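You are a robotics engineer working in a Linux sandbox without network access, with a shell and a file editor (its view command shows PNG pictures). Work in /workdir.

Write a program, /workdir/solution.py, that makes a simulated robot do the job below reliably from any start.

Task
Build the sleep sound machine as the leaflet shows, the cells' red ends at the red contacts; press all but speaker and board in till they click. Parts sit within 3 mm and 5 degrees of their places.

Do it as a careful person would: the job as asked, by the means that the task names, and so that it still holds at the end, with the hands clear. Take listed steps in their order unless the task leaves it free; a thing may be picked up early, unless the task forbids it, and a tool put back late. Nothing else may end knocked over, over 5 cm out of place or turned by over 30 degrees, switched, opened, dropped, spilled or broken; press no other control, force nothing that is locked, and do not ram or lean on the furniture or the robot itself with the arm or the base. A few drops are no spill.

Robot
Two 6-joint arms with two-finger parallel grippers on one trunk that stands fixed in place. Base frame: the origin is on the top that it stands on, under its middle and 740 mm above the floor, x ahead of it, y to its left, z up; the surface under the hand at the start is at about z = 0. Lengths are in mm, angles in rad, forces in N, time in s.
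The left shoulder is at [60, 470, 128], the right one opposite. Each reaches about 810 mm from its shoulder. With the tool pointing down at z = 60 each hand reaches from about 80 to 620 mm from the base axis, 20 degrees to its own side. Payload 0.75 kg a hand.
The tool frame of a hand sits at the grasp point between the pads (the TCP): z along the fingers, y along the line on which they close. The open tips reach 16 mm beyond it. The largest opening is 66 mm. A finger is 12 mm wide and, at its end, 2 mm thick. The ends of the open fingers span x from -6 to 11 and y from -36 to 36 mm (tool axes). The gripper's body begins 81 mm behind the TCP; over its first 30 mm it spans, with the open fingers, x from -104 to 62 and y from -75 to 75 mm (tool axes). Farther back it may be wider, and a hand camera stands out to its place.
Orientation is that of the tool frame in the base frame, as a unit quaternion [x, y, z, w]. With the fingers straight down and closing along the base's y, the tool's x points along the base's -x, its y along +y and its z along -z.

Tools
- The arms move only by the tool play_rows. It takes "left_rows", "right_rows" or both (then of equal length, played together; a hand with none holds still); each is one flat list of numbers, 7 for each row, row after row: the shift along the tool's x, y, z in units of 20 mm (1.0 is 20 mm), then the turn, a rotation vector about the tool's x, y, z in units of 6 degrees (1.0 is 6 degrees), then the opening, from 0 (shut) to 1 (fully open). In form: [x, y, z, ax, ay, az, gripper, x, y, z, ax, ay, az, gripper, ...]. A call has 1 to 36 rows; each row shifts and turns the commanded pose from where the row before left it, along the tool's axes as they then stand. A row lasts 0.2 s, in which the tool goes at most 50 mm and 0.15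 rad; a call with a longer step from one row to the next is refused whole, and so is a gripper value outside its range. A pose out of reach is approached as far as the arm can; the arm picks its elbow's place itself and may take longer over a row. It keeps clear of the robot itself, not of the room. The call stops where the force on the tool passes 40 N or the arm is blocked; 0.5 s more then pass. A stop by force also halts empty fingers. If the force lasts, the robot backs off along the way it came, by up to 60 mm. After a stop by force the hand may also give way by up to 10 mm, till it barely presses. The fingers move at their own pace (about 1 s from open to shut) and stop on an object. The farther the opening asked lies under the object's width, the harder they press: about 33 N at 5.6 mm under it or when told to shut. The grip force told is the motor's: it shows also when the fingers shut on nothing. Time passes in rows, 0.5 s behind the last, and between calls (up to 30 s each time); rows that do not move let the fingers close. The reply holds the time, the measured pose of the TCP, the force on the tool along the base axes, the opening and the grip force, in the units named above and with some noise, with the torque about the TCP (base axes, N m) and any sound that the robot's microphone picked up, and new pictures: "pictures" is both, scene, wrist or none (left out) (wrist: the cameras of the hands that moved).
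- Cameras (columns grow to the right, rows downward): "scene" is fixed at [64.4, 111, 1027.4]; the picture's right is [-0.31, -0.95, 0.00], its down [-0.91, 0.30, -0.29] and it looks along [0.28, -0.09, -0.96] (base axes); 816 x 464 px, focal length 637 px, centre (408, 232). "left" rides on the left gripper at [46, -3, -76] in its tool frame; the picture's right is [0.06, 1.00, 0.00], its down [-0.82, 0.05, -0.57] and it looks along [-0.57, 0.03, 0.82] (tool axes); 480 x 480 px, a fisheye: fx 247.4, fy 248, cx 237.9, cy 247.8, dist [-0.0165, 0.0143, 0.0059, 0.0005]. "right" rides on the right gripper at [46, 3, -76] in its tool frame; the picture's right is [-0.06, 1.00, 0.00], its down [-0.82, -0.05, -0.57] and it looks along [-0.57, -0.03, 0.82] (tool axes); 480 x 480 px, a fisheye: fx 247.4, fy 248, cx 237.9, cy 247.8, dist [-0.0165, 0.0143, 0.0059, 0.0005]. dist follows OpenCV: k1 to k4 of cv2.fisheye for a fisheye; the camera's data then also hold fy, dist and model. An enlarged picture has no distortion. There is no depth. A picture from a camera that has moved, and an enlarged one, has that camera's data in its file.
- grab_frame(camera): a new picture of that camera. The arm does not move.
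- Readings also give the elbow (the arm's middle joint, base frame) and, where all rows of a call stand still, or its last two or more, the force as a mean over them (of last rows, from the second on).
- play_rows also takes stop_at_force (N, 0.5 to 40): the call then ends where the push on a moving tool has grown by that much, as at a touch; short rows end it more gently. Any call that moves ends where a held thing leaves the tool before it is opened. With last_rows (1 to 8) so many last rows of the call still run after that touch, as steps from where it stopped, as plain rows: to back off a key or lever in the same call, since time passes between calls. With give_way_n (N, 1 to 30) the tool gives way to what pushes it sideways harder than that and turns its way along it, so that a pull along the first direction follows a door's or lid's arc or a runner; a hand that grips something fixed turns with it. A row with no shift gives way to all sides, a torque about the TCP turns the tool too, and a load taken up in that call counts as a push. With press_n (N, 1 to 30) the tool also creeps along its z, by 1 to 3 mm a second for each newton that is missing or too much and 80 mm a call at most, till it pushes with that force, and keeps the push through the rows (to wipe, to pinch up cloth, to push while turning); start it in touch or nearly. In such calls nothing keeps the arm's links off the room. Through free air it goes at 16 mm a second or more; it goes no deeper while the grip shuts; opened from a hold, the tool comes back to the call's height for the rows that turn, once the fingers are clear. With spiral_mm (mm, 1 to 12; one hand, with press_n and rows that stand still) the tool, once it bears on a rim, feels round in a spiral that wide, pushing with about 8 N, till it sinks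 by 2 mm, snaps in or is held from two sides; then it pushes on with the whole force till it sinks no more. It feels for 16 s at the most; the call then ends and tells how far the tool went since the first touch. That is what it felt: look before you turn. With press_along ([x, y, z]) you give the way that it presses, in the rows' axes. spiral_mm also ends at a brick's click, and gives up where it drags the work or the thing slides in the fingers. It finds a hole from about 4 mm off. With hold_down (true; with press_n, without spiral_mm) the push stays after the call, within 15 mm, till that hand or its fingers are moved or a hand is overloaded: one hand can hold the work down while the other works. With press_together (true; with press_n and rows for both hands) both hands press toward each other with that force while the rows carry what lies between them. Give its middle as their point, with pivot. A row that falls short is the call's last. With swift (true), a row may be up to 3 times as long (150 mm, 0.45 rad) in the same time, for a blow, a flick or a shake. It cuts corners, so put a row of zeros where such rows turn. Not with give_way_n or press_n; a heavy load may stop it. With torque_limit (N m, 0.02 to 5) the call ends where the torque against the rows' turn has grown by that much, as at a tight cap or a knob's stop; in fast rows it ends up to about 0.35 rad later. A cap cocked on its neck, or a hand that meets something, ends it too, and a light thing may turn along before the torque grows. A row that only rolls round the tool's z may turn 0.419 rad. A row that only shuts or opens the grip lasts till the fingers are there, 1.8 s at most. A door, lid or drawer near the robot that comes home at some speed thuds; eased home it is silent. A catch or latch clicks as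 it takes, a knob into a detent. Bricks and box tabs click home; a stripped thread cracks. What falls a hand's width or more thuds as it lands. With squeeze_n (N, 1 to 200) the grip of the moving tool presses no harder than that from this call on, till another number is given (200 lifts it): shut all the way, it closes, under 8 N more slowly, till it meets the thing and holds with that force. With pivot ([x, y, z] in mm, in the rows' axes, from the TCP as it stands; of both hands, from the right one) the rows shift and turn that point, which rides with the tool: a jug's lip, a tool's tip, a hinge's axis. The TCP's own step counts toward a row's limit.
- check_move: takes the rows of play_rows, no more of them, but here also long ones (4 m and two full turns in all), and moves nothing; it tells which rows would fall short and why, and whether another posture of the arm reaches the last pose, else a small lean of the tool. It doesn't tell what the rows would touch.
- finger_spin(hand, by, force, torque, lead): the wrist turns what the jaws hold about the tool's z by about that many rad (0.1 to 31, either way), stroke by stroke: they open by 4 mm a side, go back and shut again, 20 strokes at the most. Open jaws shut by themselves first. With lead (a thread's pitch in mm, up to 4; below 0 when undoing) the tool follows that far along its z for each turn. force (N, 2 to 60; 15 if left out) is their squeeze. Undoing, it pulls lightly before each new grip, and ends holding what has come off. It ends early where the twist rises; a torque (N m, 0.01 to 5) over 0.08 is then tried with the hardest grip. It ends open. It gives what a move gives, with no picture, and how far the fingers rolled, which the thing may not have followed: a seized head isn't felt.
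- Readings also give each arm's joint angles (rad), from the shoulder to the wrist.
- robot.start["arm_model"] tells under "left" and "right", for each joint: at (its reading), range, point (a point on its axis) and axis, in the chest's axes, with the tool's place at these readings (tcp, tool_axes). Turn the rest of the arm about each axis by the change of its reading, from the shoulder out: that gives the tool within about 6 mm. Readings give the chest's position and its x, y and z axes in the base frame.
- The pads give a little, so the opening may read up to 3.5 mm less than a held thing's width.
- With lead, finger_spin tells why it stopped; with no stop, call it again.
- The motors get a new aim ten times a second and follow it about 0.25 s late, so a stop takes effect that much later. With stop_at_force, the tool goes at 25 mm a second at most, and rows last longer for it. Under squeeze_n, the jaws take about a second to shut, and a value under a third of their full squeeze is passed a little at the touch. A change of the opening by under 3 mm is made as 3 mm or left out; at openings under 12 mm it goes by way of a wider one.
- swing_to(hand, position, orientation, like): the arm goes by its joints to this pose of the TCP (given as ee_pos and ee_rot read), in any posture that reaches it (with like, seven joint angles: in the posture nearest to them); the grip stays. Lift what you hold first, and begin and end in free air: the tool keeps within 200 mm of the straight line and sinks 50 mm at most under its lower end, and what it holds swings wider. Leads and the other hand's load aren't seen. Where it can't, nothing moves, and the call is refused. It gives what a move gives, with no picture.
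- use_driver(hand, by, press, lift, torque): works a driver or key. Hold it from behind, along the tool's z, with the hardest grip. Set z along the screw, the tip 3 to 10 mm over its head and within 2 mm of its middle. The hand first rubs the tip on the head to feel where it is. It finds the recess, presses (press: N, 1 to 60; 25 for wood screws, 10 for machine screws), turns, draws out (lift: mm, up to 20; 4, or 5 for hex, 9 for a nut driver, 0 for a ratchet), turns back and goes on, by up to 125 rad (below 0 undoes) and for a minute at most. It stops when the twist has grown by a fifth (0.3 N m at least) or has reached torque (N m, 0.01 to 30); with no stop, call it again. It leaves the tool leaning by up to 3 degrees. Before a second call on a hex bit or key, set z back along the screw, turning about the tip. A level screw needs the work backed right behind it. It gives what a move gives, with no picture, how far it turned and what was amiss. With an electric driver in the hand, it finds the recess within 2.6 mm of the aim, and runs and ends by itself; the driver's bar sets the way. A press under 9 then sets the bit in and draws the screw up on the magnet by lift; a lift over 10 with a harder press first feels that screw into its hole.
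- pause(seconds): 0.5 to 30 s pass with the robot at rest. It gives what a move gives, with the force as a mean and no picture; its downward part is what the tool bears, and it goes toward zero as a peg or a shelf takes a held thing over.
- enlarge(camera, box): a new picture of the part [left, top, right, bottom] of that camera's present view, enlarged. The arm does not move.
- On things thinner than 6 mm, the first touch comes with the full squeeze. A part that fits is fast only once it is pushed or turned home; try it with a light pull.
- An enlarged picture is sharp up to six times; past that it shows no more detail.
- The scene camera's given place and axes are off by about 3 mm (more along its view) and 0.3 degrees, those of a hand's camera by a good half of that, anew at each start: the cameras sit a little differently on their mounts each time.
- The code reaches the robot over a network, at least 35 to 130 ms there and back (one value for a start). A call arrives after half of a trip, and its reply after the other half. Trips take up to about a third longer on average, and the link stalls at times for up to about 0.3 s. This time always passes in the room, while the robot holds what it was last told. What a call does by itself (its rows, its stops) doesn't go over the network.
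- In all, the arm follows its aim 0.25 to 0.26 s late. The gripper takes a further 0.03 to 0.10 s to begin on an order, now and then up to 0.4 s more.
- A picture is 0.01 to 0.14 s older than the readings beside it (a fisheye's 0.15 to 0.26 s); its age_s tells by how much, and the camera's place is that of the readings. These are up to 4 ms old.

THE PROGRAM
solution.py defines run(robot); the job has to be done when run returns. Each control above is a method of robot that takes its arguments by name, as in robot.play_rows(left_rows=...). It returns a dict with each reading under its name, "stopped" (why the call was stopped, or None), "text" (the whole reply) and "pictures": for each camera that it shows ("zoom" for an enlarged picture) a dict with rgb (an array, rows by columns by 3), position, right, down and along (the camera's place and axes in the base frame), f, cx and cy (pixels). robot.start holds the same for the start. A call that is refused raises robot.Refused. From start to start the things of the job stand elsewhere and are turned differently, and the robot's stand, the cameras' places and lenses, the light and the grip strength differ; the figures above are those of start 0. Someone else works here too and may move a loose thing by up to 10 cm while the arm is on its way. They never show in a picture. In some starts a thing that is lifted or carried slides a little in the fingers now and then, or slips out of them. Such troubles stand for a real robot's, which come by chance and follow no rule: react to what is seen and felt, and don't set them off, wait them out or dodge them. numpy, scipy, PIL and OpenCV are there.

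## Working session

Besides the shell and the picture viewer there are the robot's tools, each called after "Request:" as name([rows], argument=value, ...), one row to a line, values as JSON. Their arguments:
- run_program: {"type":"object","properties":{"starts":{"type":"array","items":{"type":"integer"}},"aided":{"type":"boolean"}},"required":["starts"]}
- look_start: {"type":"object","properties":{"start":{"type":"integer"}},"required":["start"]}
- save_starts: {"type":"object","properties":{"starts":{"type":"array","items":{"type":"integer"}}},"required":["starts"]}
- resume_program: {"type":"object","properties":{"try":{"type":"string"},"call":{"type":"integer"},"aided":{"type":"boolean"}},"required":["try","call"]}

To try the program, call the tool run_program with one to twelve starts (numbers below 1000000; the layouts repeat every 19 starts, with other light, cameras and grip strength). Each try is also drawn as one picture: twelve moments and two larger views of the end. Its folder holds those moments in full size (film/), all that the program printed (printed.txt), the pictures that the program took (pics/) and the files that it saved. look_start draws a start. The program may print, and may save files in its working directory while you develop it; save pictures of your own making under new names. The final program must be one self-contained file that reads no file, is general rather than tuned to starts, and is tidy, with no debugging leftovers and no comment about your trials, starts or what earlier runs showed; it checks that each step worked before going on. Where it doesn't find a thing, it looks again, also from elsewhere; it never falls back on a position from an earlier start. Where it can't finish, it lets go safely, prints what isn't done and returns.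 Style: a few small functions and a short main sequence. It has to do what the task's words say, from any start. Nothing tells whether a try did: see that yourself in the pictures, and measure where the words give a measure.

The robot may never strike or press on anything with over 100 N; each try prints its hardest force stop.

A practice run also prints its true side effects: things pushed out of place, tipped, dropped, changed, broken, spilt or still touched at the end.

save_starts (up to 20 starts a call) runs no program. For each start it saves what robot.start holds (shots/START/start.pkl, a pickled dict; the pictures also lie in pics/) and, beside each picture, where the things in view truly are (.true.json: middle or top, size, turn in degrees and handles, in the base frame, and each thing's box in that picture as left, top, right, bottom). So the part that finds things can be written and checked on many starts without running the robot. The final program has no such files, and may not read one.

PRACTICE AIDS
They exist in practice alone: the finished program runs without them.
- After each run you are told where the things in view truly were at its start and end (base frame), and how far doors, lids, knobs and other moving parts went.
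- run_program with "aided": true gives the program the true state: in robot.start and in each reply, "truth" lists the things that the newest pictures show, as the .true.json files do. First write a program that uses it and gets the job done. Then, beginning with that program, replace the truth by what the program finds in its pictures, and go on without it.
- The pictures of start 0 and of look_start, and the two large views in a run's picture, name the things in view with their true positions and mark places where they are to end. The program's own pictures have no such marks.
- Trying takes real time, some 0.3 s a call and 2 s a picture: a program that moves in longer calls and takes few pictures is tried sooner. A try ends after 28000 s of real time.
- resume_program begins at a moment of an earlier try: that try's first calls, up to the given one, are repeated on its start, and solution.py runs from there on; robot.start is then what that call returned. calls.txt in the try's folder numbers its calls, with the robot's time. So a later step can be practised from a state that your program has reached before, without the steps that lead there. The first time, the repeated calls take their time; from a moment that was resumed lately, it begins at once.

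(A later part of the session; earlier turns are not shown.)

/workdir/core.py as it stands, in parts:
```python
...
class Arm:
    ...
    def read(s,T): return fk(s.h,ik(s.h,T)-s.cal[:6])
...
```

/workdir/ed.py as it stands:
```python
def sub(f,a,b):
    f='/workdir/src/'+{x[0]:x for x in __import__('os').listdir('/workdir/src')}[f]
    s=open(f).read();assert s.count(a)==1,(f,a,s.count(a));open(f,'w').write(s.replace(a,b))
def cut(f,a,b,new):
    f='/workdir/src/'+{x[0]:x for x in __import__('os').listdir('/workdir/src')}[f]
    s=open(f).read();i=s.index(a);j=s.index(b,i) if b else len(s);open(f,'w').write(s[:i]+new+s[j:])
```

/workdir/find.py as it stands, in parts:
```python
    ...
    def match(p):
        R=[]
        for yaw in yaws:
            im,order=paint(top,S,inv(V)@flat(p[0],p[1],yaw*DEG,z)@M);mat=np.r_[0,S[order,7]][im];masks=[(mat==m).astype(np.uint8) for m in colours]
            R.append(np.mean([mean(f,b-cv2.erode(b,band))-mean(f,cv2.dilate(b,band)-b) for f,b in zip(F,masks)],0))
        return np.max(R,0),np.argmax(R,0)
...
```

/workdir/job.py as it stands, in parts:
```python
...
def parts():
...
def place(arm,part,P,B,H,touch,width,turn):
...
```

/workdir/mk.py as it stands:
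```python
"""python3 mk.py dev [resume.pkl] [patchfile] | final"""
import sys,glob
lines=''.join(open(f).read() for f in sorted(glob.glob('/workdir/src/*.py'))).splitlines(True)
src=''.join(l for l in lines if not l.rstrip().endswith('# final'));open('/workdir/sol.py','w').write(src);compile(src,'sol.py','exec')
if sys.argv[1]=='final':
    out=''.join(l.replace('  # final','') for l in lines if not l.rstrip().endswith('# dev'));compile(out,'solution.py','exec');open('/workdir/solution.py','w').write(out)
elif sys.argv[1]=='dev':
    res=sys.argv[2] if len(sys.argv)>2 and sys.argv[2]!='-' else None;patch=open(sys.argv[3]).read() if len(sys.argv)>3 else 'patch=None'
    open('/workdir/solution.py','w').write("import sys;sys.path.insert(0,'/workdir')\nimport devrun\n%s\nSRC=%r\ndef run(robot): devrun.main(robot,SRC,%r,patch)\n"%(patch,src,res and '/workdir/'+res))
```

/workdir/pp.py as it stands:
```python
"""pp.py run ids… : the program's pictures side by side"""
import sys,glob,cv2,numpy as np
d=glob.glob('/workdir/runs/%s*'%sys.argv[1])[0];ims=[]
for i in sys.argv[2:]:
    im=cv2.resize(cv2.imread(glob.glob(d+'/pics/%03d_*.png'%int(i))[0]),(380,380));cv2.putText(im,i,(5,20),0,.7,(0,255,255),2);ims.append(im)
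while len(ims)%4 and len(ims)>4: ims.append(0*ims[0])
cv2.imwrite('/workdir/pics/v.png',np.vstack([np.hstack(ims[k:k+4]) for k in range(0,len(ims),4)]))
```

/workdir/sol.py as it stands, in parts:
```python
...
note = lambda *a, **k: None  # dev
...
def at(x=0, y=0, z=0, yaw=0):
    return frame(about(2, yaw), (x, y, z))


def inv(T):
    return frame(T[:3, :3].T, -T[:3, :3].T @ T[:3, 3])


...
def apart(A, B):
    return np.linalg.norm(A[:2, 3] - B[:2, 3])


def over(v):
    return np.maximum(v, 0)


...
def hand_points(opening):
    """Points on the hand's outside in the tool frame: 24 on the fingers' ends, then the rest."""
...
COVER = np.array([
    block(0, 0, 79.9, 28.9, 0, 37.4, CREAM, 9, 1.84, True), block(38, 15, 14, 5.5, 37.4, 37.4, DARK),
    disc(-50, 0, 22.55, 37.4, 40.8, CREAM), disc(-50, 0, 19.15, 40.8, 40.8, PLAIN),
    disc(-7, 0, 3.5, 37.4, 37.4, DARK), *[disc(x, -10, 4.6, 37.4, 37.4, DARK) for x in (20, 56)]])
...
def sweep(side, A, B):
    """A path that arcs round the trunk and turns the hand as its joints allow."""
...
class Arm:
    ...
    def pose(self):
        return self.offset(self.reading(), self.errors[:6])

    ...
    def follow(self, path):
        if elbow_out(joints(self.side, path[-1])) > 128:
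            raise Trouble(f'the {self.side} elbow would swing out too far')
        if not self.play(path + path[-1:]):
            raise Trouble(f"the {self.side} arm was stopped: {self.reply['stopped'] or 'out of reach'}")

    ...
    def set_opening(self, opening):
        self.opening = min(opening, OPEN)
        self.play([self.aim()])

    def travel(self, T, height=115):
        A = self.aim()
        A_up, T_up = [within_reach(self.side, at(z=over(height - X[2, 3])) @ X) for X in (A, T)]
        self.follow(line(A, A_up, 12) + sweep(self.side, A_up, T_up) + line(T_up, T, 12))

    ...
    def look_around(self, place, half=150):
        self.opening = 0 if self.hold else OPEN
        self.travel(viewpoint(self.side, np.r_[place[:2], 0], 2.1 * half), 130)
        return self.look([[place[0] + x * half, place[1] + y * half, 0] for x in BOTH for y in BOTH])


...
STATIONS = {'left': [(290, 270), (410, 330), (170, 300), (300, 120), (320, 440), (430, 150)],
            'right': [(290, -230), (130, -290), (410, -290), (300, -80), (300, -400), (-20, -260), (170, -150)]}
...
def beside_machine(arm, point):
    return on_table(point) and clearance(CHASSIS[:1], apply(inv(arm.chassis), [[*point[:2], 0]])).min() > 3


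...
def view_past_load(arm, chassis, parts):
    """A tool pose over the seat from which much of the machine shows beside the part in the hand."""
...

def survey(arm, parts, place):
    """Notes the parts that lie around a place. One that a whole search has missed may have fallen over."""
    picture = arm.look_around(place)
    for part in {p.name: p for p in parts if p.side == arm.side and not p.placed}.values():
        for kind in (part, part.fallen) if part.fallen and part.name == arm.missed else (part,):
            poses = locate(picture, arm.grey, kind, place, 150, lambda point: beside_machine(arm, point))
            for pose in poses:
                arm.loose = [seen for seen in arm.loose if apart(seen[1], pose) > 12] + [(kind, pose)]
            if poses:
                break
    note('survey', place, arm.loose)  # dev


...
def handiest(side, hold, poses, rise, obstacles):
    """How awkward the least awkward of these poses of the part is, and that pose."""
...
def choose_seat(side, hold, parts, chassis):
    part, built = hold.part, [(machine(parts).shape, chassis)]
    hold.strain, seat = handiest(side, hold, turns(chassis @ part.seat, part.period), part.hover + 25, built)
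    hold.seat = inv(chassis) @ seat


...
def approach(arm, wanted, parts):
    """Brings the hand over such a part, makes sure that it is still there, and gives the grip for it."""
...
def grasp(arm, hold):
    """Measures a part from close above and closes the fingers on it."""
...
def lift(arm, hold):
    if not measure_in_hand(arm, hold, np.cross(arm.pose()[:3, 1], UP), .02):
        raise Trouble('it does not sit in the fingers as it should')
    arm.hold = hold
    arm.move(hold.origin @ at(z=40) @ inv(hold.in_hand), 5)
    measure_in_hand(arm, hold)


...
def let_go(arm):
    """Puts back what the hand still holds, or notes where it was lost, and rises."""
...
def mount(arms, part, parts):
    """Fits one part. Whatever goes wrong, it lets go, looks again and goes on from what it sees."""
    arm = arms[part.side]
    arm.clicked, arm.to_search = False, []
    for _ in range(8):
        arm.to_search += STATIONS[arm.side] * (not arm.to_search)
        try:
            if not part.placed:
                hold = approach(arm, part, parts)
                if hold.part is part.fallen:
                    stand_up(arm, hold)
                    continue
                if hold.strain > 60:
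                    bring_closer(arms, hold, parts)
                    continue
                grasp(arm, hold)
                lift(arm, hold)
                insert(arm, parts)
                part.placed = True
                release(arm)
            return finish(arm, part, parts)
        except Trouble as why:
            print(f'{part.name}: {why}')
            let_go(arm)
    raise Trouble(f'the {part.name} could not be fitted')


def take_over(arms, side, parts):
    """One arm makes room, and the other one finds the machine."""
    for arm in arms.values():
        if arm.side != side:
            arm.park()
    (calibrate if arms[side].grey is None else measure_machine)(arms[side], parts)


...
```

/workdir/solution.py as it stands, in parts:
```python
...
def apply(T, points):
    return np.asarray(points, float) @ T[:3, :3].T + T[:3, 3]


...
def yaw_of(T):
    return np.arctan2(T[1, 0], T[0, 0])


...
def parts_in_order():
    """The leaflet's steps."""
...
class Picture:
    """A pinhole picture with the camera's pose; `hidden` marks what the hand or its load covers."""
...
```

View /workdir/pics/v.png

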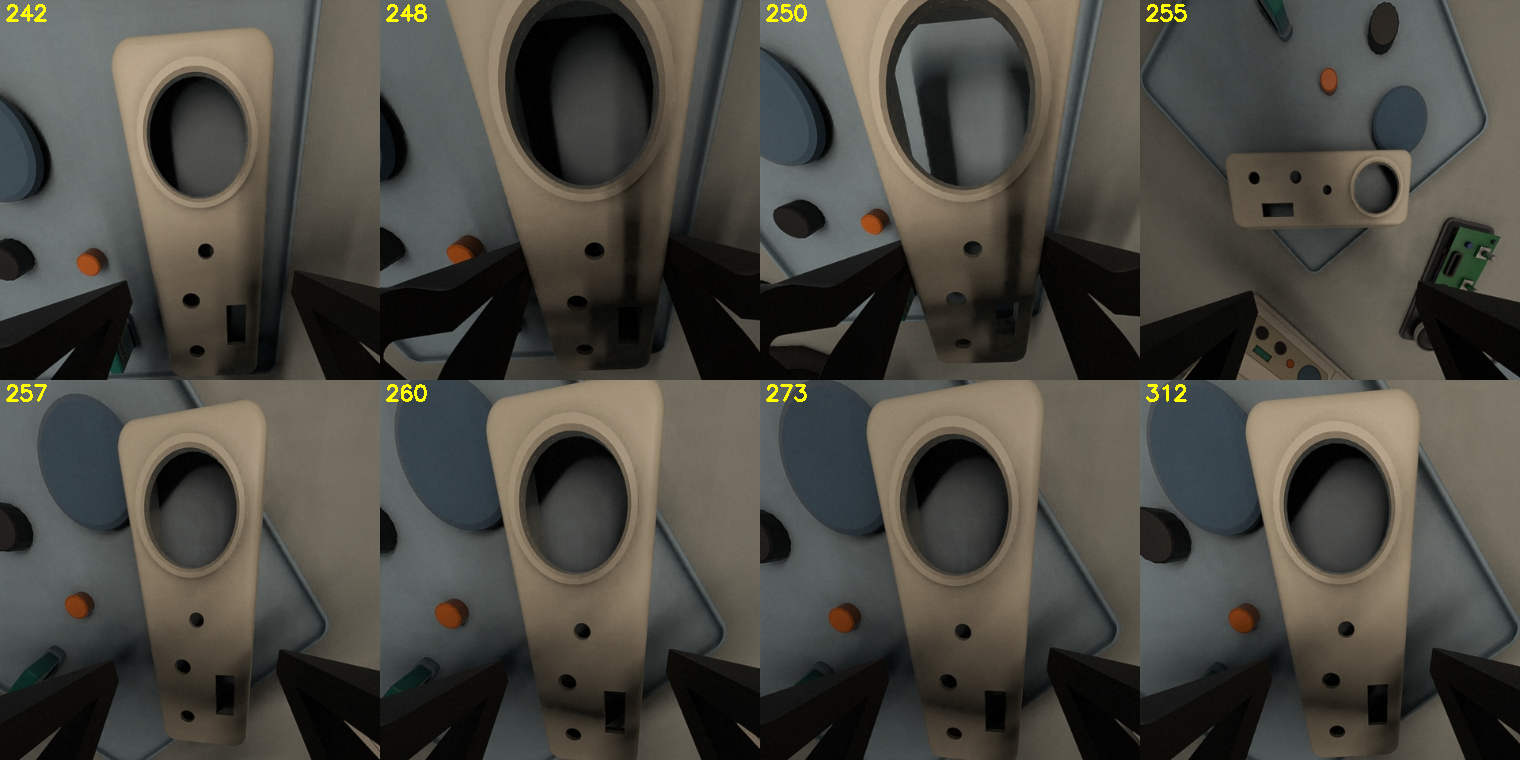

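```bash
cd /workdir && ls runs/054_start3026/pics | grep png | sed 's/_zoom.png//' | tr '\n' ' ' | cut -c300-
```

```text
3 278 280 283 285 302 305 307 309 314 316 319 320 324 339 341 343 351 354 356 361 363 365 366 370 383 385 387 393 395 397 398 402 416 418 420 425 427 429 430 434 446 448 450 455 457 459 460 465 475 477 479 481 483 489 491 493 494 498 510 
```

```bash
cd /workdir && python3 pp.py 054_start3026 341 343 351 354 356 361 363 365
```

```text
(no output)
```

View /workdir/pics/v.png

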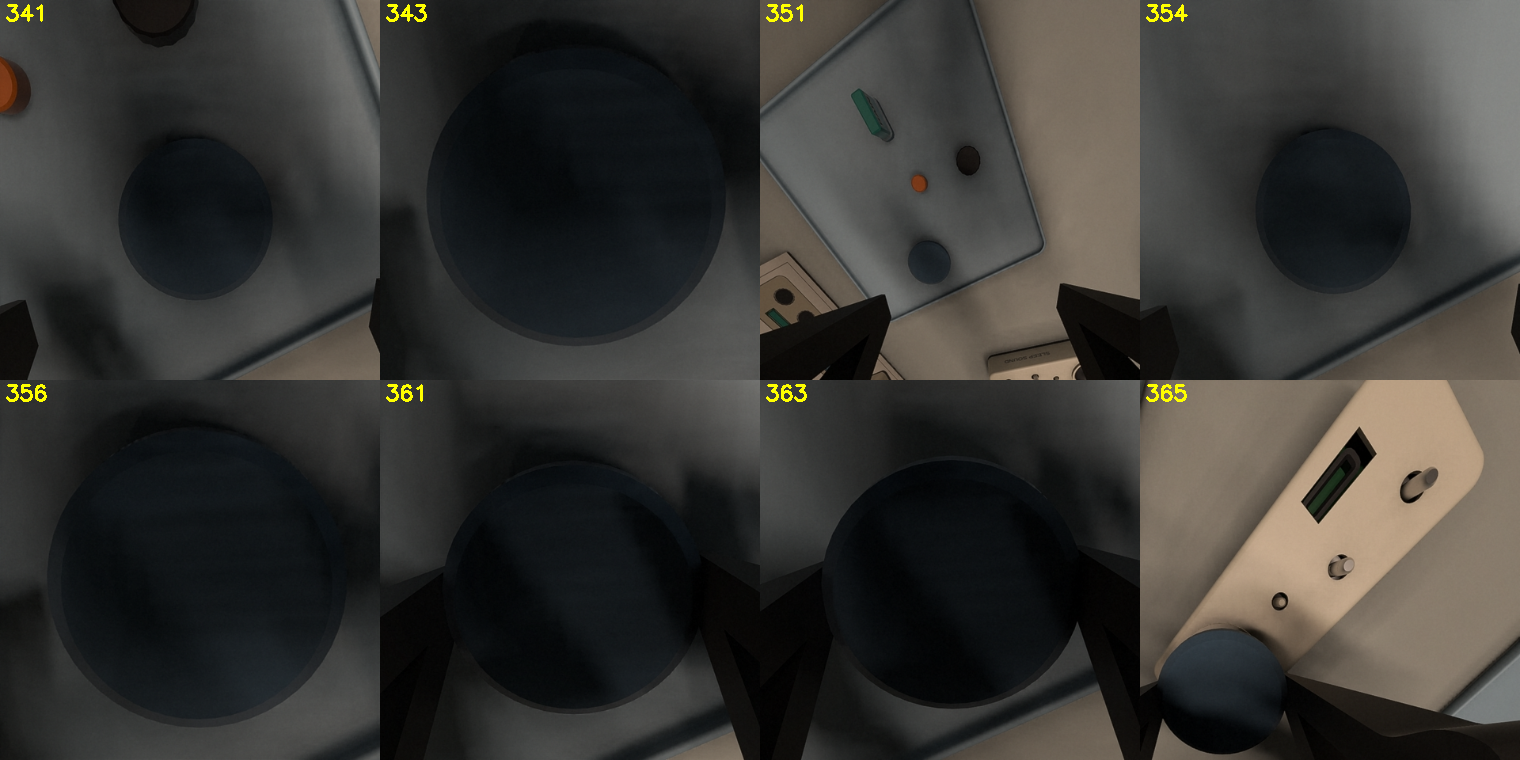

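```bash
cd /workdir && cp -r src src_v6 && cat > exp11.py <<'E'
def patch(s):
    import numpy as np
    def build(arms, parts):
        s.take_over(arms,'right',parts);arm=arms['right'];cv=parts[4];rng=np.random.default_rng(int(arm.chassis[0,3]*11));home=None
        def truth(w): print(w,[(t['name'].split()[-1],t['centre'],t['yaw'],t['tilt']) for t in arm.robot.truth or [] if t['name'].split()[-1]=='cover' or (t['tilt']>20 and 'leaflet' not in t['name'])])
        inner=s.locate
        def locate(picture,grey,part,*a,**k):
            if part.name=='cover': truth('T')
            return inner(picture,grey,part,*a,**k)
        s.locate=locate
        for rnd in range(6):
            print('ROUND',rnd)
            for _ in range(7):
                arm.to_search+=s.STATIONS['right']*(not arm.to_search)
                try:
                    hold=s.approach(arm,cv,parts);s.grasp(arm,hold);s.lift(arm,hold);break
                except s.Trouble as why: print('cover:',why);s.let_go(arm)
            else: print('LOST');return
            truth('HELD');home=hold.origin if home is None else home
            if rnd==5: s.let_go(arm);return
            s.choose_seat('right',hold,parts,arm.chassis)
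            cost,P=s.handiest('right',hold,[home],30,[])
            A=s.at(z=115-(P@s.inv(hold.in_hand))[2,3])@P@s.inv(hold.in_hand);arm.travel(A)
            B=s.view_past_load(arm,arm.chassis,parts);B=s.at(z=s.over(115-B[2,3]))@B
            path=s.sweep('right',A,B);n=int(len(path)*rng.uniform(.1,.55))+1
            arm.follow(path[:n]);arm.set_opening(66);arm.set_opening(0);s.let_go(arm)
    s.build=build
E
cat > s11.py <<'E'
import sys,glob,re
for d in sorted(sum([glob.glob('/workdir/runs/%s*'%a) for a in sys.argv[1:]],[])):
    L=open(d+'/log.txt').read();print('##',d.split('/')[-1],L.strip().split('\n')[-1])
    if 'Traceback' in L: print(L[L.index('Traceback'):][-500:])
    for sec in L.split('ROUND ')[2:]:
        o=[];last=None;first=False
        for l in sec.split('\n'):
            if l.startswith('T '):
                t=' '.join('%s z%d %d°'%(n,c[2],ti) for n,c,y,ti in eval(l[2:]))
                if t!=last: o.append('<%s>'%t)
                last=t;first=True
            elif first and re.match(r'  match \d+ cover',l): o.append('m%s:%s'%(l.split()[1],l.split()[3]));first=False
            elif re.match(r'  fit \d+ cover',l) and (not o or o[-1][0]=='m'): o.append('f%s:%s'%(l.split()[1],l.split()[3]))
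            elif l.startswith('   width'): o.append('w'+l.split()[1])
            elif l.startswith('  held'): o.append('h'+l.split()[-1])
            elif l.startswith(('HELD','LOST')): o.append(l[:4])
            elif l.startswith('cover:'): o.append('!'+l[7:40])
            elif re.match(r'   \[\d+\] (stopped|right hand out|the right)',l): o.append(l.strip()[:60])
        print('  ',sec[0],' '.join(o)[:520])
E
python3 mk.py dev - exp11.py
```

```text
(no output)
```

Request:
run_program(starts=[7,0,4,9], aided=true)

```text
start 7: the program ran to its end; ended at 753 s after 261 calls; force stops 0; side effects: none; picture: runs/055_start7/film.png
truly, at the start (base frame, mm): sound machine chassis middle [280.0, 16.0, 17.0], turned -142.0 degrees; small speaker middle [238.0, 232.0, 19.0], turned -88.0 degrees; circuit board middle [348.0, 391.0, 25.0], turned -180.0 degrees; lithium cell middle [213.0, 336.0, 11.0], turned -88.0 degrees; lithium cell middle [258.0, 337.0, 11.0], turned 92.0 degrees; sound machine cover middle [335.0, -210.0, 25.0], turned -91.0 degrees; speaker grille middle [233.0, -153.0, 12.0], turned -91.0 degrees; sound cartridge middle [269.0, -269.0, 23.0], turned -91.0 degrees; power button middle [262.0, -214.0, 11.0], turned -91.0 degrees; control knob middle [212.0, -208.0, 12.0], turned -91.0 degrees; control knob middle [124.0, -276.0, 8.0], turned 79.0 degrees; cell tray middle [284.0, 285.0, 7.0], turned -88.0 degrees; cover tray middle [277.0, -209.0, 6.0], turned -91.0 degrees; leaflet middle [556.0, 78.0, 133.0], turned -90.0 degrees
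truly, at the end (base frame, mm): sound machine chassis middle [280.0, 16.0, 17.0], turned -142.0 degrees; small speaker middle [238.0, 232.0, 19.0], turned -88.0 degrees; circuit board middle [348.0, 391.0, 25.0], turned -180.0 degrees; lithium cell middle [213.0, 336.0, 11.0], turned -88.0 degrees; lithium cell middle [258.0, 337.0, 11.0], turned 92.0 degrees; sound machine cover middle [326.0, -138.0, 32.0], turned -24.0 degrees; speaker grille middle [230.0, -157.0, 12.0], turned -93.0 degrees; sound cartridge middle [269.0, -269.0, 23.0], turned -91.0 degrees; power button middle [262.0, -214.0, 11.0], turned -91.0 degrees; control knob middle [212.0, -208.0, 12.0], turned -91.0 degrees; control knob middle [124.0, -276.0, 8.0], turned 79.0 degrees; cell tray middle [284.0, 285.0, 7.0], turned -88.0 degrees; cover tray middle [277.0, -209.0, 6.0], turned -91.0 degrees; leaflet middle [577.0, 87.0, 133.0], turned -86.0 degrees

start 0: the program ran to its end; ended at 402 s after 153 calls; force stops 0; side effects: none; picture: runs/055_start0/film.png
truly, at the start (base frame, mm): sound machine chassis middle [357.0, 25.0, 17.0], turned 17.0 degrees; small speaker middle [273.0, 222.0, 19.0], turned -89.0 degrees; circuit board middle [371.0, 354.0, 25.0], turned 169.0 degrees; lithium cell middle [248.0, 327.0, 11.0], turned -89.0 degrees; lithium cell middle [293.0, 328.0, 11.0], turned 91.0 degrees; sound machine cover middle [389.0, -260.0, 25.0], turned -96.0 degrees; speaker grille middle [292.0, -195.0, 12.0], turned -96.0 degrees; sound cartridge middle [318.0, -313.0, 23.0], turned -96.0 degrees; power button middle [316.0, -258.0, 11.0], turned -96.0 degrees; control knob middle [267.0, -248.0, 12.0], turned -96.0 degrees; control knob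 middle [166.0, -340.0, 8.0], turned -150.0 degrees; cover tray middle [332.0, -254.0, 6.0], turned -96.0 degrees; cell tray middle [319.0, 276.0, 7.0], turned -89.0 degrees; leaflet middle [584.0, 38.0, 133.0], turned -95.0 degrees
truly, at the end (base frame, mm): sound machine chassis middle [357.0, 25.0, 17.0], turned 17.0 degrees; small speaker middle [273.0, 222.0, 19.0], turned -89.0 degrees; circuit board middle [371.0, 354.0, 25.0], turned 169.0 degrees; lithium cell middle [248.0, 327.0, 11.0], turned -89.0 degrees; lithium cell middle [293.0, 328.0, 11.0], turned 91.0 degrees; sound machine cover middle [400.0, -162.0, 32.0], turned -45.0 degrees; speaker grille middle [292.0, -195.0, 12.0], turned -96.0 degrees; sound cartridge middle [318.0, -313.0, 23.0], turned -96.0 degrees; power button middle [316.0, -258.0, 11.0], turned -96.0 degrees; control knob middle [267.0, -248.0, 12.0], turned -96.0 degrees; control knob middle [166.0, -340.0, 8.0], turned -150.0 degrees; cell tray middle [319.0, 276.0, 7.0], turned -89.0 degrees; cover tray middle [332.0, -254.0, 6.0], turned -96.0 degrees

start 4: the program ran to its end; ended at 349 s after 141 calls; force stops 0; side effects: none; picture: runs/055_start4/film.png
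truly, at the start (base frame, mm): sound machine chassis middle [269.0, 23.0, 17.0], turned -57.0 degrees; small speaker middle [222.0, 233.0, 19.0], turned -90.0 degrees; circuit board middle [338.0, 180.0, 25.0], turned 76.0 degrees; lithium cell middle [200.0, 338.0, 11.0], turned -90.0 degrees; lithium cell middle [245.0, 338.0, 11.0], turned 90.0 degrees; sound machine cover middle [328.0, -215.0, 25.0], turned -90.0 degrees; speaker grille middle [225.0, -160.0, 12.0], turned -90.0 degrees; sound cartridge middle [262.0, -275.0, 23.0], turned -90.0 degrees; power button middle [255.0, -220.0, 11.0], turned -90.0 degrees; control knob middle [205.0, -215.0, 12.0], turned -90.0 degrees; control knob middle [74.0, -250.0, 8.0], turned -58.0 degrees; cover tray middle [270.0, -215.0, 6.0], turned -90.0 degrees; leaflet middle [549.0, 43.0, 133.0], turned -88.0 degrees; cell tray middle [270.0, 285.0, 7.0], turned -90.0 degrees
truly, at the end (base frame, mm): sound machine chassis middle [269.0, 23.0, 17.0], turned -57.0 degrees; small speaker middle [222.0, 233.0, 19.0], turned -90.0 degrees; circuit board middle [338.0, 180.0, 25.0], turned 76.0 degrees; lithium cell middle [200.0, 338.0, 11.0], turned -90.0 degrees; lithium cell middle [245.0, 338.0, 11.0], turned 90.0 degrees; sound machine cover middle [269.0, -142.0, 30.0], turned -63.0 degrees; speaker grille middle [209.0, -167.0, 12.0], turned -88.0 degrees; sound cartridge middle [262.0, -275.0, 23.0], turned -90.0 degrees; power button middle [255.0, -220.0, 11.0], turned -90.0 degrees; control knob middle [205.0, -215.0, 12.0], turned -90.0 degrees; control knob middle [74.0, -250.0, 8.0], turned -58.0 degrees; cell tray middle [270.0, 285.0, 7.0], turned -90.0 degrees; cover tray middle [270.0, -215.0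, 6.0], turned -90.0 degrees

start 9: the program ran to its end; ended at 572 s after 218 calls; force stops 0; side effects: none; picture: runs/055_start9/film.png
truly, at the start (base frame, mm): sound machine chassis middle [302.0, -54.0, 17.0], turned -149.0 degrees; small speaker middle [244.0, 129.0, 19.0], turned -100.0 degrees; circuit board middle [403.0, 217.0, 27.0], turned 115.0 degrees; lithium cell middle [241.0, 236.0, 11.0], turned -100.0 degrees; lithium cell middle [285.0, 229.0, 11.0], turned 80.0 degrees; sound machine cover middle [380.0, -257.0, 25.0], turned -89.0 degrees; speaker grille middle [276.0, -204.0, 12.0], turned -89.0 degrees; sound cartridge middle [315.0, -318.0, 23.0], turned -89.0 degrees; power button middle [307.0, -263.0, 11.0], turned -89.0 degrees; control knob middle [257.0, -259.0, 12.0], turned -89.0 degrees; control knob middle [91.0, -284.0, 8.0], turned 151.0 degrees; cell tray middle [301.0, 172.0, 7.0], turned -100.0 degrees; cover tray middle [322.0, -258.0, 6.0], turned -89.0 degrees; leaflet middle [598.0, 22.0, 133.0], turned -90.0 degrees
truly, at the end (base frame, mm): sound machine chassis middle [302.0, -54.0, 17.0], turned -149.0 degrees; small speaker middle [244.0, 129.0, 19.0], turned -100.0 degrees; circuit board middle [403.0, 217.0, 27.0], turned 115.0 degrees; lithium cell middle [241.0, 236.0, 11.0], turned -100.0 degrees; lithium cell middle [285.0, 229.0, 11.0], turned 80.0 degrees; sound machine cover middle [364.0, -209.0, 31.0], turned -43.0 degrees; speaker grille middle [275.0, -204.0, 12.0], turned -89.0 degrees; sound cartridge middle [315.0, -318.0, 23.0], turned -89.0 degrees; power button middle [302.0, -262.0, 11.0], turned -81.0 degrees; control knob middle [257.0, -259.0, 12.0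], turned -89.0 degrees; control knob middle [91.0, -284.0, 8.0], turned 151.0 degrees; cover tray middle [322.0, -258.0, 6.0], turned -89.0 degrees; cell tray middle [301.0, 172.0, 7.0], turned -100.0 degrees
```

```bash
cd /workdir && cp cand_v4.py solution.py; python3 s11.py 055
```

```text
## 055_start0 END t 402 calls 153
   1 <cover z32 0°> m40:0.44+0.60 m42:0.41+0.61 m46:0.44+0.59 m48:0.59+0.65 m52:0.49+0.48 !no cover is to be seen m58:0.40+0.79 m62:0.42+0.62 m64:0.57+0.45 m68:0.50+0.49 !no cover is to be seen m74:0.40+0.77 m78:0.44+0.58 m80:0.56+0.53 m84:0.50+0.48 !no cover is to be seen m90:0.40+0.79 m94:0.44+0.57 m96:0.59+0.44 m100:0.50+0.49 !no cover is to be seen m106:0.40+0.79 m110:0.43+0.59 m112:0.58+0.53 m116:0.50+0.47 !no cover is to be seen m122:0.40+0.73 m126:0.43+0.57 m128:0.58+0.71 m132:0.50+0.48 !no cover is to be seen m1
## 055_start4 END t 348 calls 141
   1 <cover z30 4°> m40:0.78+0.91 m42:0.79+0.50 f44:0.45 w57.1 h0.56 h0.77 HELD
   2 <cover z31 5°> m59:0.78+0.83 m61:0.79+0.50 f63:0.42 w57.1 h0.32 h0.76 HELD
   3 <cover z31 5°> m78:0.73+0.81 m80:0.74+0.54 f82:0.47 w57.2 h0.45 h0.81 HELD
   4 <cover z30 4°> m97:0.79+0.85 m99:0.79+0.57 f101:0.36 w57.2 h0.54 h0.89 HELD
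   5 <cover z30 4°> m116:0.66+0.88 m118:0.64+0.56 f120:0.49 w57.1 h0.41 h0.77 HELD
## 055_start7 END t 753 calls 261
   1 <cover z32 0°> m40:0.74+0.73 m42:0.69+0.30 m44:0.73+0.64 m46:0.68+0.31 m48:0.72+0.66 m50:0.67+0.30 m52:0.74+0.66 m54:0.67+0.35 m56:0.72+0.66 m58:0.68+0.36 m60:0.73+0.65 m62:0.67+0.32 m64:0.72+0.65 m66:0.68+0.30 m68:0.74+0.66 m70:0.68+0.30 !no cover is where it seemed to be m74:0.73+0.65 m76:0.66+0.29 m78:0.73+0.67 m80:0.68+0.31 m82:0.75+0.65 m84:0.68+0.30 m86:0.72+0.68 m88:0.68+0.36 m90:0.74+0.67 m92:0.70+0.30 m94:0.73+0.63 m96:0.68+0.32 m98:0.73+0.69 m100:0.68+0.31 m102:0.73+0.63 m104:0.68+0.29 !no cover is where 
## 055_start9 END t 572 calls 218
   1 <cover z29 3°> m40:0.72+0.78 m42:0.76+0.79 f44:0.72 w57.0 h0.90 [50] stopped in row 9 (right hand): the held thing left the  !the right arm was stopped: stoppe m54:0.68+0.79 m56:0.75+0.77 f58:0.67 w57.0 h0.92 h0.89 HELD
   2 <cover z31 12°> m73:0.67+0.49 m75:0.66+0.50 m77:0.68+0.51 m79:0.61+0.53 m83:0.59+0.60 m85:0.71+0.74 m87:0.68+0.45 m89:0.65+0.45 m93:0.54+0.41 m95:0.28+0.41 !no cover is to be seen m99:0.62+0.63 m103:0.59+0.55 m105:0.70+0.73 m107:0.67+0.45 m109:0.65+0.45 m113:0.51+0.48 m115:0.28+0.26 !no cover is to be seen m119:0.61+0.62 m123:0.60+0.55 m125:0.71+0.72 m127:0.68+0.45 m129:0.66+0.44 m133:0.50+0.50 m135:0.29+0.44 !no cover is to be seen m139:0.61+0.60 m143:0.58+0.56 m145:0.70+0.70 m147:0.69+0.45 m149:0.72+0.59 m153:0.5
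```

```bash
cd /workdir && cmp solution.py cand_v4.py && python3 mk.py sol && cat > t17.py <<'E'
import pickle,numpy as np,sol as s,glob,sys
np.set_printoptions(suppress=True,precision=1,linewidth=200)
def load(f):
    D=pickle.load(open(f,'rb'))
    pic=s.Picture(D['rgb'].astype(np.float32),D['focal'],D['centre'],D['pose']);pic.hidden=np.unpackbits(D['hidden'])[:D['rgb'][...,0].size].reshape(D['rgb'].shape[:2])
    return D,pic
if __name__=='__main__':
  for run,ids in (('055_start0',(40,42,58,62)),('055_start7',(40,42,44,46)),('055_start4',(59,61,97,99)),('055_start9',(40,42,73,75,77,85,87))):
    for i in ids:
        D,pic=load('runs/%s/dev/%04d.pkl'%(run,i));t=[t for t in D['truth'] if t['name'].endswith('machine cover')]
        if not t: continue
        t=t[0];o=[]
        for tilt in (.004,.08,.15):
            cv=s.parts_in_order()[4];cv.tilt=tilt;out=[]
            s.note=lambda w,*a: out.append(a) if w=='match' else None
            s.locate(pic,D['grey'],cv,t['centre'][:2],40)
            _,c,e,T=max(out,key=lambda a:a[1]+a[2])
            o.append('%.2f+%.2f %s t%.1f y%.0f'%(c,e,s.apply(T,[0,0,20.4])-t['centre'],np.arccos(T[2,2])/s.DEG,s.yaw_of(T)/s.DEG))
        print(run[4:],i,'z%d t%d y%d |'%(t['centre'][2],t['tilt'],t['yaw']),' | '.join(o))
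E
python3 t17.py
```

```text
start0 40 z32 t0 y-45 | 0.43+0.60 [ 3.   4.1 -9.4] t0.7 y-43 | 0.43+1.13 [ 1.3 -0.4 -1.9] t0.1 y-45 | 0.43+1.13 [ 1.3 -0.4 -1.9] t0.1 y-45
start0 42 z32 t0 y-45 | 0.41+0.60 [ 20.   18.7 -11.3] t0.2 y-45 | 0.41+0.67 [ 23.6  20.6 -17.6] t0.8 y-45 | 0.41+0.67 [ 23.6  20.6 -17.6] t0.7 y-45
start0 58 z32 t0 y-45 | 0.40+0.78 [ 3.7  3.  -8.2] t0.6 y-44 | 0.40+1.09 [ 1.5 -0.3 -2.5] t0.3 y-45 | 0.40+1.09 [ 1.5 -0.3 -2.5] t0.3 y-45
start0 62 z32 t0 y-45 | 0.44+0.61 [ 22.6  19.2 -11.8] t0.1 y-45 | 0.44+0.67 [ 22.3  20.3 -13. ] t3.6 y-46 | 0.44+0.69 [ 22.6  19.5 -13.1] t7.5 y-45
start7 40 z32 t0 y-24 | 0.74+0.70 [-7.2  4.  -9.4] t0.3 y-23 | 0.74+1.00 [-9.3  3.4 -3. ] t0.4 y-23 | 0.74+1.00 [-9.3  3.4 -3. ] t0.6 y-23
start7 42 z32 t0 y-24 | 0.69+0.30 [ -7.3   2.  -10.3] t0.0 y-22 | 0.69+0.76 [-9.2  3.1 -1.4] t0.1 y-23 | 0.69+0.76 [-9.2  3.1 -1.4] t0.1 y-23
start7 44 z32 t0 y-24 | 0.72+0.69 [ -6.5   4.1 -10.5] t1.1 y-23 | 0.72+0.87 [-9.4  2.9 -2.5] t0.7 y-23 | 0.72+0.87 [-9.4  2.9 -2.5] t0.7 y-23
start7 46 z32 t0 y-24 | 0.68+0.31 [ -7.4   2.  -10.3] t0.2 y-22 | 0.68+0.75 [-9.2  3.2 -1.6] t0.2 y-23 | 0.68+0.75 [-9.2  3.2 -1.6] t0.2 y-23
start4 59 z31 t5 y-71 | 0.78+0.83 [ 3.1 -3.8 -7.4] t0.5 y-71 | 0.78+1.03 [ 2.8 -3.2 -2.6] t5.2 y-71 | 0.78+1.03 [ 2.8 -3.2 -2.6] t5.2 y-71
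start4 61 z31 t5 y-71 | 0.79+0.50 [ 4.3 -5.3 -8.9] t0.3 y-72 | 0.79+0.94 [ 2.9 -3.6 -1. ] t5.0 y-71 | 0.79+0.94 [ 2.9 -3.6 -1.1] t5.0 y-71
start4 97 z30 t4 y-61 | 0.78+0.85 [ 3.2 -5.1 -7.6] t0.3 y-61 | 0.78+1.05 [ 2.7 -4.4 -3.6] t3.9 y-61 | 0.78+1.05 [ 2.7 -4.4 -3.6] t3.9 y-61
start4 99 z30 t4 y-61 | 0.80+0.54 [ 5.4 -6.7 -8.2] t0.5 y-61 | 0.80+0.92 [ 3.4 -4.3 -1.8] t3.7 y-61 | 0.80+0.92 [ 3.4 -4.3 -1.8] t3.7 y-61
start9 40 z29 t3 y-109 | 0.70+0.77 [ 4. -3. -6.] t0.8 y-110 | 0.70+1.10 [ 3.2 -2.4 -2.2] t3.5 y-109 | 0.70+1.10 [ 3.2 -2.4 -2.2] t3.5 y-109
start9 42 z29 t3 y-109 | 0.76+0.78 [ 3.4 -4.2 -4.1] t0.7 y-109 | 0.76+1.00 [ 3.2 -3.  -1.3] t3.3 y-109 | 0.76+1.00 [ 3.2 -3.  -1.3] t3.3 y-109
start9 73 z31 t12 y-43 | 0.67+0.49 [ 6.2 -1.9 -9.9] t0.2 y-43 | 0.67+1.15 [ 3.2 -2.3 -3. ] t11.5 y-43 | 0.67+1.15 [ 3.2 -2.3 -3. ] t11.5 y-43
start9 75 z31 t12 y-43 | 0.67+0.45 [ 2.5 -2.9 -9.3] t0.1 y-40 | 0.67+1.15 [ 3.4 -2.  -3.4] t11.7 y-43 | 0.67+1.15 [ 3.4 -2.  -3.4] t11.7 y-43
start9 77 z31 t12 y-43 | 0.68+0.50 [  3.2   0.1 -10. ] t0.6 y-42 | 0.68+1.19 [ 3.4 -2.2 -3.3] t12.0 y-43 | 0.68+1.19 [ 3.4 -2.2 -3.3] t12.0 y-43
start9 85 z31 t12 y-43 | 0.71+0.73 [  5.2  -7.7 -12.7] t0.2 y-43 | 0.71+0.75 [  4.1  -8.1 -14. ] t5.3 y-43 | 0.71+0.75 [  4.5  -8.4 -13.8] t5.0 y-43
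start9 87 z31 t12 y-43 | 0.69+0.46 [ -1.5  -1.7 -10.2] t0.4 y-43 | 0.69+0.93 [ 3.2 -2.3 -2. ] t12.2 y-43 | 0.69+0.93 [ 3.2 -2.3 -2. ] t12.3 y-43
```

```bash
cd /workdir && cat > /tmp/e1.py <<'E'
from ed import *
sub('e', '''            print(f'{part.name}: {why}')
            let_go(arm)
''', '''            print(f'{part.name}: {why}')
            let_go(arm)
            if part.shape is COVER:
                part.tilt = .1  # it may have come to lie on a tray's rim
''')
E
PYTHONPATH=. python3 /tmp/e1.py; python3 mk.py sol; cat > t18.py <<'E'
import pickle,numpy as np,sol as s,glob,sys
np.set_printoptions(suppress=True,precision=0,linewidth=200)
last=None;prev=None
for f in sorted(glob.glob('runs/%s/dev/*.pkl'%sys.argv[1])):
    D=pickle.load(open(f,'rb'));P=s.apply(D['reading'],s.hand_points(66));t=[(t['centre'],t['yaw']) for t in D['truth'] or [] if 'leaflet' in t['name']]
    row=(f[-8:-4],D['reading'][:3,3],'maxx',P[P[:,0].argmax()],t)
    if t and t!=last: print(prev);print(*row);last=t
    prev=row
E
python3 t18.py 055_start7
```

```text
None
0003 [279. -15. 231.] maxx [385.  33. 328.] [([556.0, 78.0, 133.0], -90.0)]
('0256', array([ 328., -133.,  224.]), 'maxx', array([448., -96., 308.]), [([556.0, 78.0, 133.0], -90.0)])
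0258 [488. -41.  80.] maxx [ 563. -168.  115.] [([577.0, 87.0, 133.0], -86.0)]
```

```bash
cd /workdir && tail -22 runs/055_start7/log.txt | cut -c1-170; python3 - <<'E'
import glob,re
# sightings near the leaflet that passed a threshold, in ordinary runs
import collections
n=0
for d in sorted(glob.glob('/workdir/runs/04[1246]_*')):
    for l in open(d+'/log.txt'):
        if l.startswith('  survey'):
            n+=1
            L=eval(l[l.index('[(' if '[(' in l else '[]'):]) if ('[(' in l) else []
            far=[e for e in L if e[1]>445]
            if far: print(d[-13:],far)
print(n)
E
```

```text
  match 252 knob 0.52+0.24 [ 255.8 -108.5   -0. ] -0
  match 252 knob 0.47+0.25 [ 369.7 -137.6   -0.1] 0
  survey [ 317.39 -132.7 ] [('cover', 317, -132), ('grille', 222, -155), ('cartridge', 259, -266), ('button', 254, -211), ('knob', 204, -205)]
  plan cover 0.0 axis [ 0.  0. -1.] w 58
T [('cover', [326.0, -138.0, 32.0], -24.0, 0)]
  match 254 cover 0.68+0.30 [ 318.7 -136.     1.7] -22
T [('cover', [326.0, -138.0, 32.0], -24.0, 0)]
  match 256 cover 0.72+0.64 [ 319.2 -133.1    0.5] -23
  match 256 cover 0.64+0.72 [481.9 -36.3   0.5] -89
  match 256 grille 0.75+0.65 [ 221.4 -154.7    3.6] -0
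  match 256 cartridge 0.65+0.47 [ 259.5 -265.5    4.5] 83
  match 256 button 0.65+0.75 [ 253.9 -210.8    3.7] 0
  match 256 knob 1.18+0.90 [ 203.9 -205.5    3.8] -0
  match 256 knob 0.54+0.27 [ 256.3 -109.6   -0. ] -0
  match 256 knob 0.48+0.24 [ 369.7 -137.6   -0.1] 0
  survey [ 317.27 -132.19] [('cover', 482, -36), ('cover', 319, -133), ('grille', 221, -155), ('cartridge', 259, -266), ('button', 254, -211), ('knob', 204, -205)]
  plan cover 47.9 axis [-0.41  0.   -0.91] w 58
  fit 258 cover 0.10 [-2.19  0.23 -0.03  0.   -0.    2.04]
cover: the cover is no longer under the hand
LOST
The sleep sound machine is built.
END t 753 calls 261
s/041_start59 [('button', 447, -152)]
s/041_start59 [('button', 447, -152)]
s/041_start59 [('button', 447, -152)]
/046_start135 [('button', 448, -153)]
/046_start135 [('button', 448, -153)]
/046_start135 [('button', 448, -153)]
158
```

```bash
cd /workdir && python3 - <<'E'
import glob,re,collections,numpy as np
least=dict(cell=1.1,speaker=1.6,board=1,cover=1.35,grille=.95,cartridge=1,button=1.1,knob=1.35)
fal=collections.defaultdict(list);tru=collections.defaultdict(list)
for d in sorted(glob.glob('/workdir/runs/04[1246]_*')+glob.glob('/workdir/runs/037_*')):
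    try: L=open(d+'/log.txt').read().split('\n')
    except: continue
    cur=[]
    for l in L:
        m=re.match(r'  match (\d+) (\w+) (\S+)\+(\S+) \[(.*)\]',l)
        if m: cur.append((m[1],m[2],float(m[3]),float(m[4]),np.array(m[5].split(),float)))
        elif l.startswith('  survey'):
            cur=[c for c in cur if c[0]==cur[-1][0]]
            for name in least:
                C=sorted([c for c in cur if c[1]==name],key=lambda c:-c[2]-c[3]);n=2 if name in('cell','knob') else 1
                for k,c in enumerate(C):
                    sc=c[2]+c[3]
                    if k>=n or c[4][0]>445: fal[name].append((round(sc,2),'%.2f+%.2f'%c[2:4],d[-12:],c[0],*c[4][:2].round().tolist()))
                    elif sc>least[name]: tru[name].append((round(sc,2),'%.2f+%.2f'%c[2:4]))
            cur=[]
for n in least:
    print(n,least[n],'true',len(tru[n]),sorted(tru[n])[:4],'median',sorted(tru[n])[len(tru[n])//2][0])
    for f in sorted(fal[n])[::-1][:3]: print('    ',*f)
E
```

```text
cell 1.1 true 110 [(1.47, '0.68+0.79'), (1.48, '0.65+0.83'), (1.5, '0.67+0.83'), (1.54, '0.72+0.82')] median 1.8
     1.0 0.44+0.56 042_start107 40 258.0 263.0
     0.98 0.43+0.55 /037_start50 40 258.0 264.0
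     0.97 0.42+0.55 /037_start48 40 294.0 296.0
speaker 1.6 true 57 [(2.03, '1.02+1.01'), (2.07, '1.17+0.90'), (2.07, '1.17+0.90'), (2.09, '1.06+1.03')] median 2.49
     1.02 0.65+0.37 /037_start44 101 328.0 402.0
     1.02 0.59+0.43 /037_start46 40 416.0 298.0
     0.99 0.63+0.36 042_start105 40 373.0 190.0
board 1 true 102 [(1.08, '0.40+0.68'), (1.08, '0.42+0.66'), (1.09, '0.42+0.67'), (1.1, '0.42+0.68')] median 1.5
cover 1.35 true 73 [(1.45, '0.63+0.82'), (1.48, '0.68+0.80'), (1.55, '0.52+1.03'), (1.56, '0.53+1.03')] median 1.74
     1.31 0.49+0.82 046_start131 197 452.0 -203.0
     1.27 0.50+0.77 046_start134 198 458.0 -68.0
     1.25 0.45+0.80 /041_start55 215 452.0 -203.0
grille 0.95 true 78 [(1.3, '0.75+0.55'), (1.34, '0.73+0.61'), (1.34, '0.77+0.57'), (1.36, '0.71+0.65')] median 1.55
     0.86 0.37+0.49 /041_start59 202 452.0 -114.0
     0.82 0.36+0.46 046_start135 214 452.0 -115.0
     0.77 0.37+0.40 /037_start43 234 476.0 -72.0
cartridge 1 true 73 [(1.02, '0.65+0.37'), (1.03, '0.68+0.35'), (1.04, '0.57+0.47'), (1.05, '0.56+0.49')] median 1.4
     1.14 0.60+0.54 044_start113 851 246.0 -243.0
     1.05 0.57+0.48 044_start104 852 310.0 -311.0
     1.02 0.36+0.66 /044_start52 729 276.0 -279.0
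button 1.1 true 79 [(1.19, '0.46+0.73'), (1.22, '0.65+0.57'), (1.26, '0.51+0.75'), (1.29, '0.42+0.87')] median 1.55
     1.31 0.58+0.73 /041_start59 202 447.0 -152.0
     1.27 0.56+0.71 046_start135 214 448.0 -153.0
     0.98 0.41+0.57 /037_start43 234 466.0 -113.0
knob 1.35 true 161 [(1.53, '0.74+0.79'), (1.58, '0.88+0.70'), (1.59, '0.85+0.74'), (1.59, '0.90+0.69')] median 1.98
     1.21 0.70+0.51 042_start109 197 392.0 -155.0
     1.19 0.70+0.49 /041_start68 196 397.0 -162.0
     1.18 0.72+0.46 /037_start49 197 398.0 -162.0
```

```bash
cd /workdir && cat > /tmp/e1.py <<'E'
from ed import *
cut('e', 'def survey(arm, parts, place):', "    note('survey'", '''def lying_around(arm, picture, part, place, count):
    """Where a picture shows such parts on the table. Of too many, the farthest are drawings on the leaflet."""
    poses = locate(picture, arm.grey, part, place, 150, lambda point: beside_machine(arm, point))
    poses = sorted((T for T in poses if beside_machine(arm, T[:3, 3])), key=lambda T: T[0, 3])
    return [(part, pose) for pose in poses[:count]]


def survey(arm, parts, place):
    """Notes the parts that lie around a place. One that a whole search has missed may have fallen over."""
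    picture, wanted = arm.look_around(place), [p for p in parts if p.side == arm.side and not p.placed]
    for name, part in {p.name: p for p in wanted}.items():
        seen = lying_around(arm, picture, part, place, sum(p.name == name for p in wanted))
        if not seen and part.fallen and name == arm.missed:
            seen = lying_around(arm, picture, part.fallen, place, 1)
        arm.loose = [old for old in arm.loose if all(apart(old[1], pose) > 12 for _, pose in seen)] + seen
''')
E
PYTHONPATH=. python3 /tmp/e1.py; python3 mk.py sol; cat > t19.py <<'E'
"""cover scores with tilt freedom on logged right-arm survey pictures"""
import pickle,numpy as np,sol as s,glob,sys,re
from t17 import load
from multiprocessing import Pool
def one(f):
    D,pic=load(f)
    if D['side']!='right': return []
    e,v=pic.pose[:3,3],pic.pose[:3,:3]@[-.15,0,.99];place=(e-v*e[2]/v[2])[:2]
    class A: chassis=D['chassis']
    cv=s.parts_in_order()[4];cv.tilt=.1;out=[]
    s.note=lambda w,*a: out.append((round(a[1]+a[2],2),'%.2f+%.2f'%a[1:3],a[3][:3,3].round().tolist(),round(np.arccos(a[3][2,2])/s.DEG),f[5:])) if w=='match' else None
    s.locate(pic,D['grey'],cv,place,150,lambda p:s.beside_machine(A,p))
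    return out
if __name__=='__main__':
    F=[]
    for d in sorted(sum([glob.glob('runs/%s_*'%a) for a in sys.argv[1:]],[])):
        last=None
        for l in open(d+'/log.txt'):
            m=re.match(r'  match (\d+)',l)
            if m: last=m[1]
            if l.startswith('  survey') and last: F.append(d+'/dev/%04d.pkl'%int(last));last=None
    R=sum(Pool(2).map(one,F),[]);pickle.dump(R,open('cover_scores.pkl','wb'))
    real=[r for r in R if r[2][0]<410 and float(r[1].split('+')[1])>.8 and r[3]<3 and abs(r[2][2]-4)<4];other=[r for r in R if r not in real]
    print('real',len(real),sorted(r[0] for r in real)[:5],'z sd',np.std([r[2][2] for r in real]))
    for r in sorted(other)[::-1][:14]: print(*r)
E
OMP_NUM_THREADS=1 OPENBLAS_NUM_THREADS=1 timeout 560 python3 t19.py 041 042 046 | sed 's/np.float64//g'
```

```text
real 34 [(1.49), (1.55), (1.57), (1.6), (1.61)] z sd 0.6056253024110001
1.49 0.20+1.29 [477.0, -55.0, 9.0] 3 042_start102/dev/0196.pkl
1.44 0.58+0.85 [476.0, -121.0, -6.0] 9 041_start56/dev/0349.pkl
1.42 0.45+0.97 [464.0, -62.0, -14.0] 5 041_start58/dev/0357.pkl
1.4 0.51+0.89 [458.0, -65.0, -3.0] 5 041_start58/dev/0197.pkl
1.37 0.57+0.80 [476.0, -124.0, -5.0] 10 041_start56/dev/0196.pkl
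1.35 0.52+0.83 [486.0, -97.0, -13.0] 6 041_start3/dev/0199.pkl
1.35 0.50+0.85 [488.0, -101.0, -15.0] 10 046_start136/dev/0372.pkl
1.32 0.58+0.75 [458.0, -134.0, 8.0] 10 042_start108/dev/0367.pkl
1.31 0.49+0.82 [486.0, -96.0, -16.0] 5 046_start136/dev/0210.pkl
1.3 0.55+0.75 [476.0, -120.0, -5.0] 9 046_start132/dev/0359.pkl
1.29 0.54+0.75 [467.0, -131.0, 0.0] 15 042_start108/dev/0196.pkl
1.27 0.54+0.72 [477.0, -119.0, -6.0] 9 046_start132/dev/0196.pkl
1.26 0.47+0.79 [459.0, -65.0, -6.0] 5 046_start134/dev/0198.pkl
1.26 0.43+0.84 [465.0, -61.0, -16.0] 6 046_start134/dev/0377.pkl
```

```bash
cd /workdir && sed -i 's/arm.set_opening(0);s.let_go(arm)/arm.set_opening(0);s.let_go(arm);cv.tilt=.1/' exp11.py && python3 mk.py dev - exp11.py
```

```text
(no output)
```

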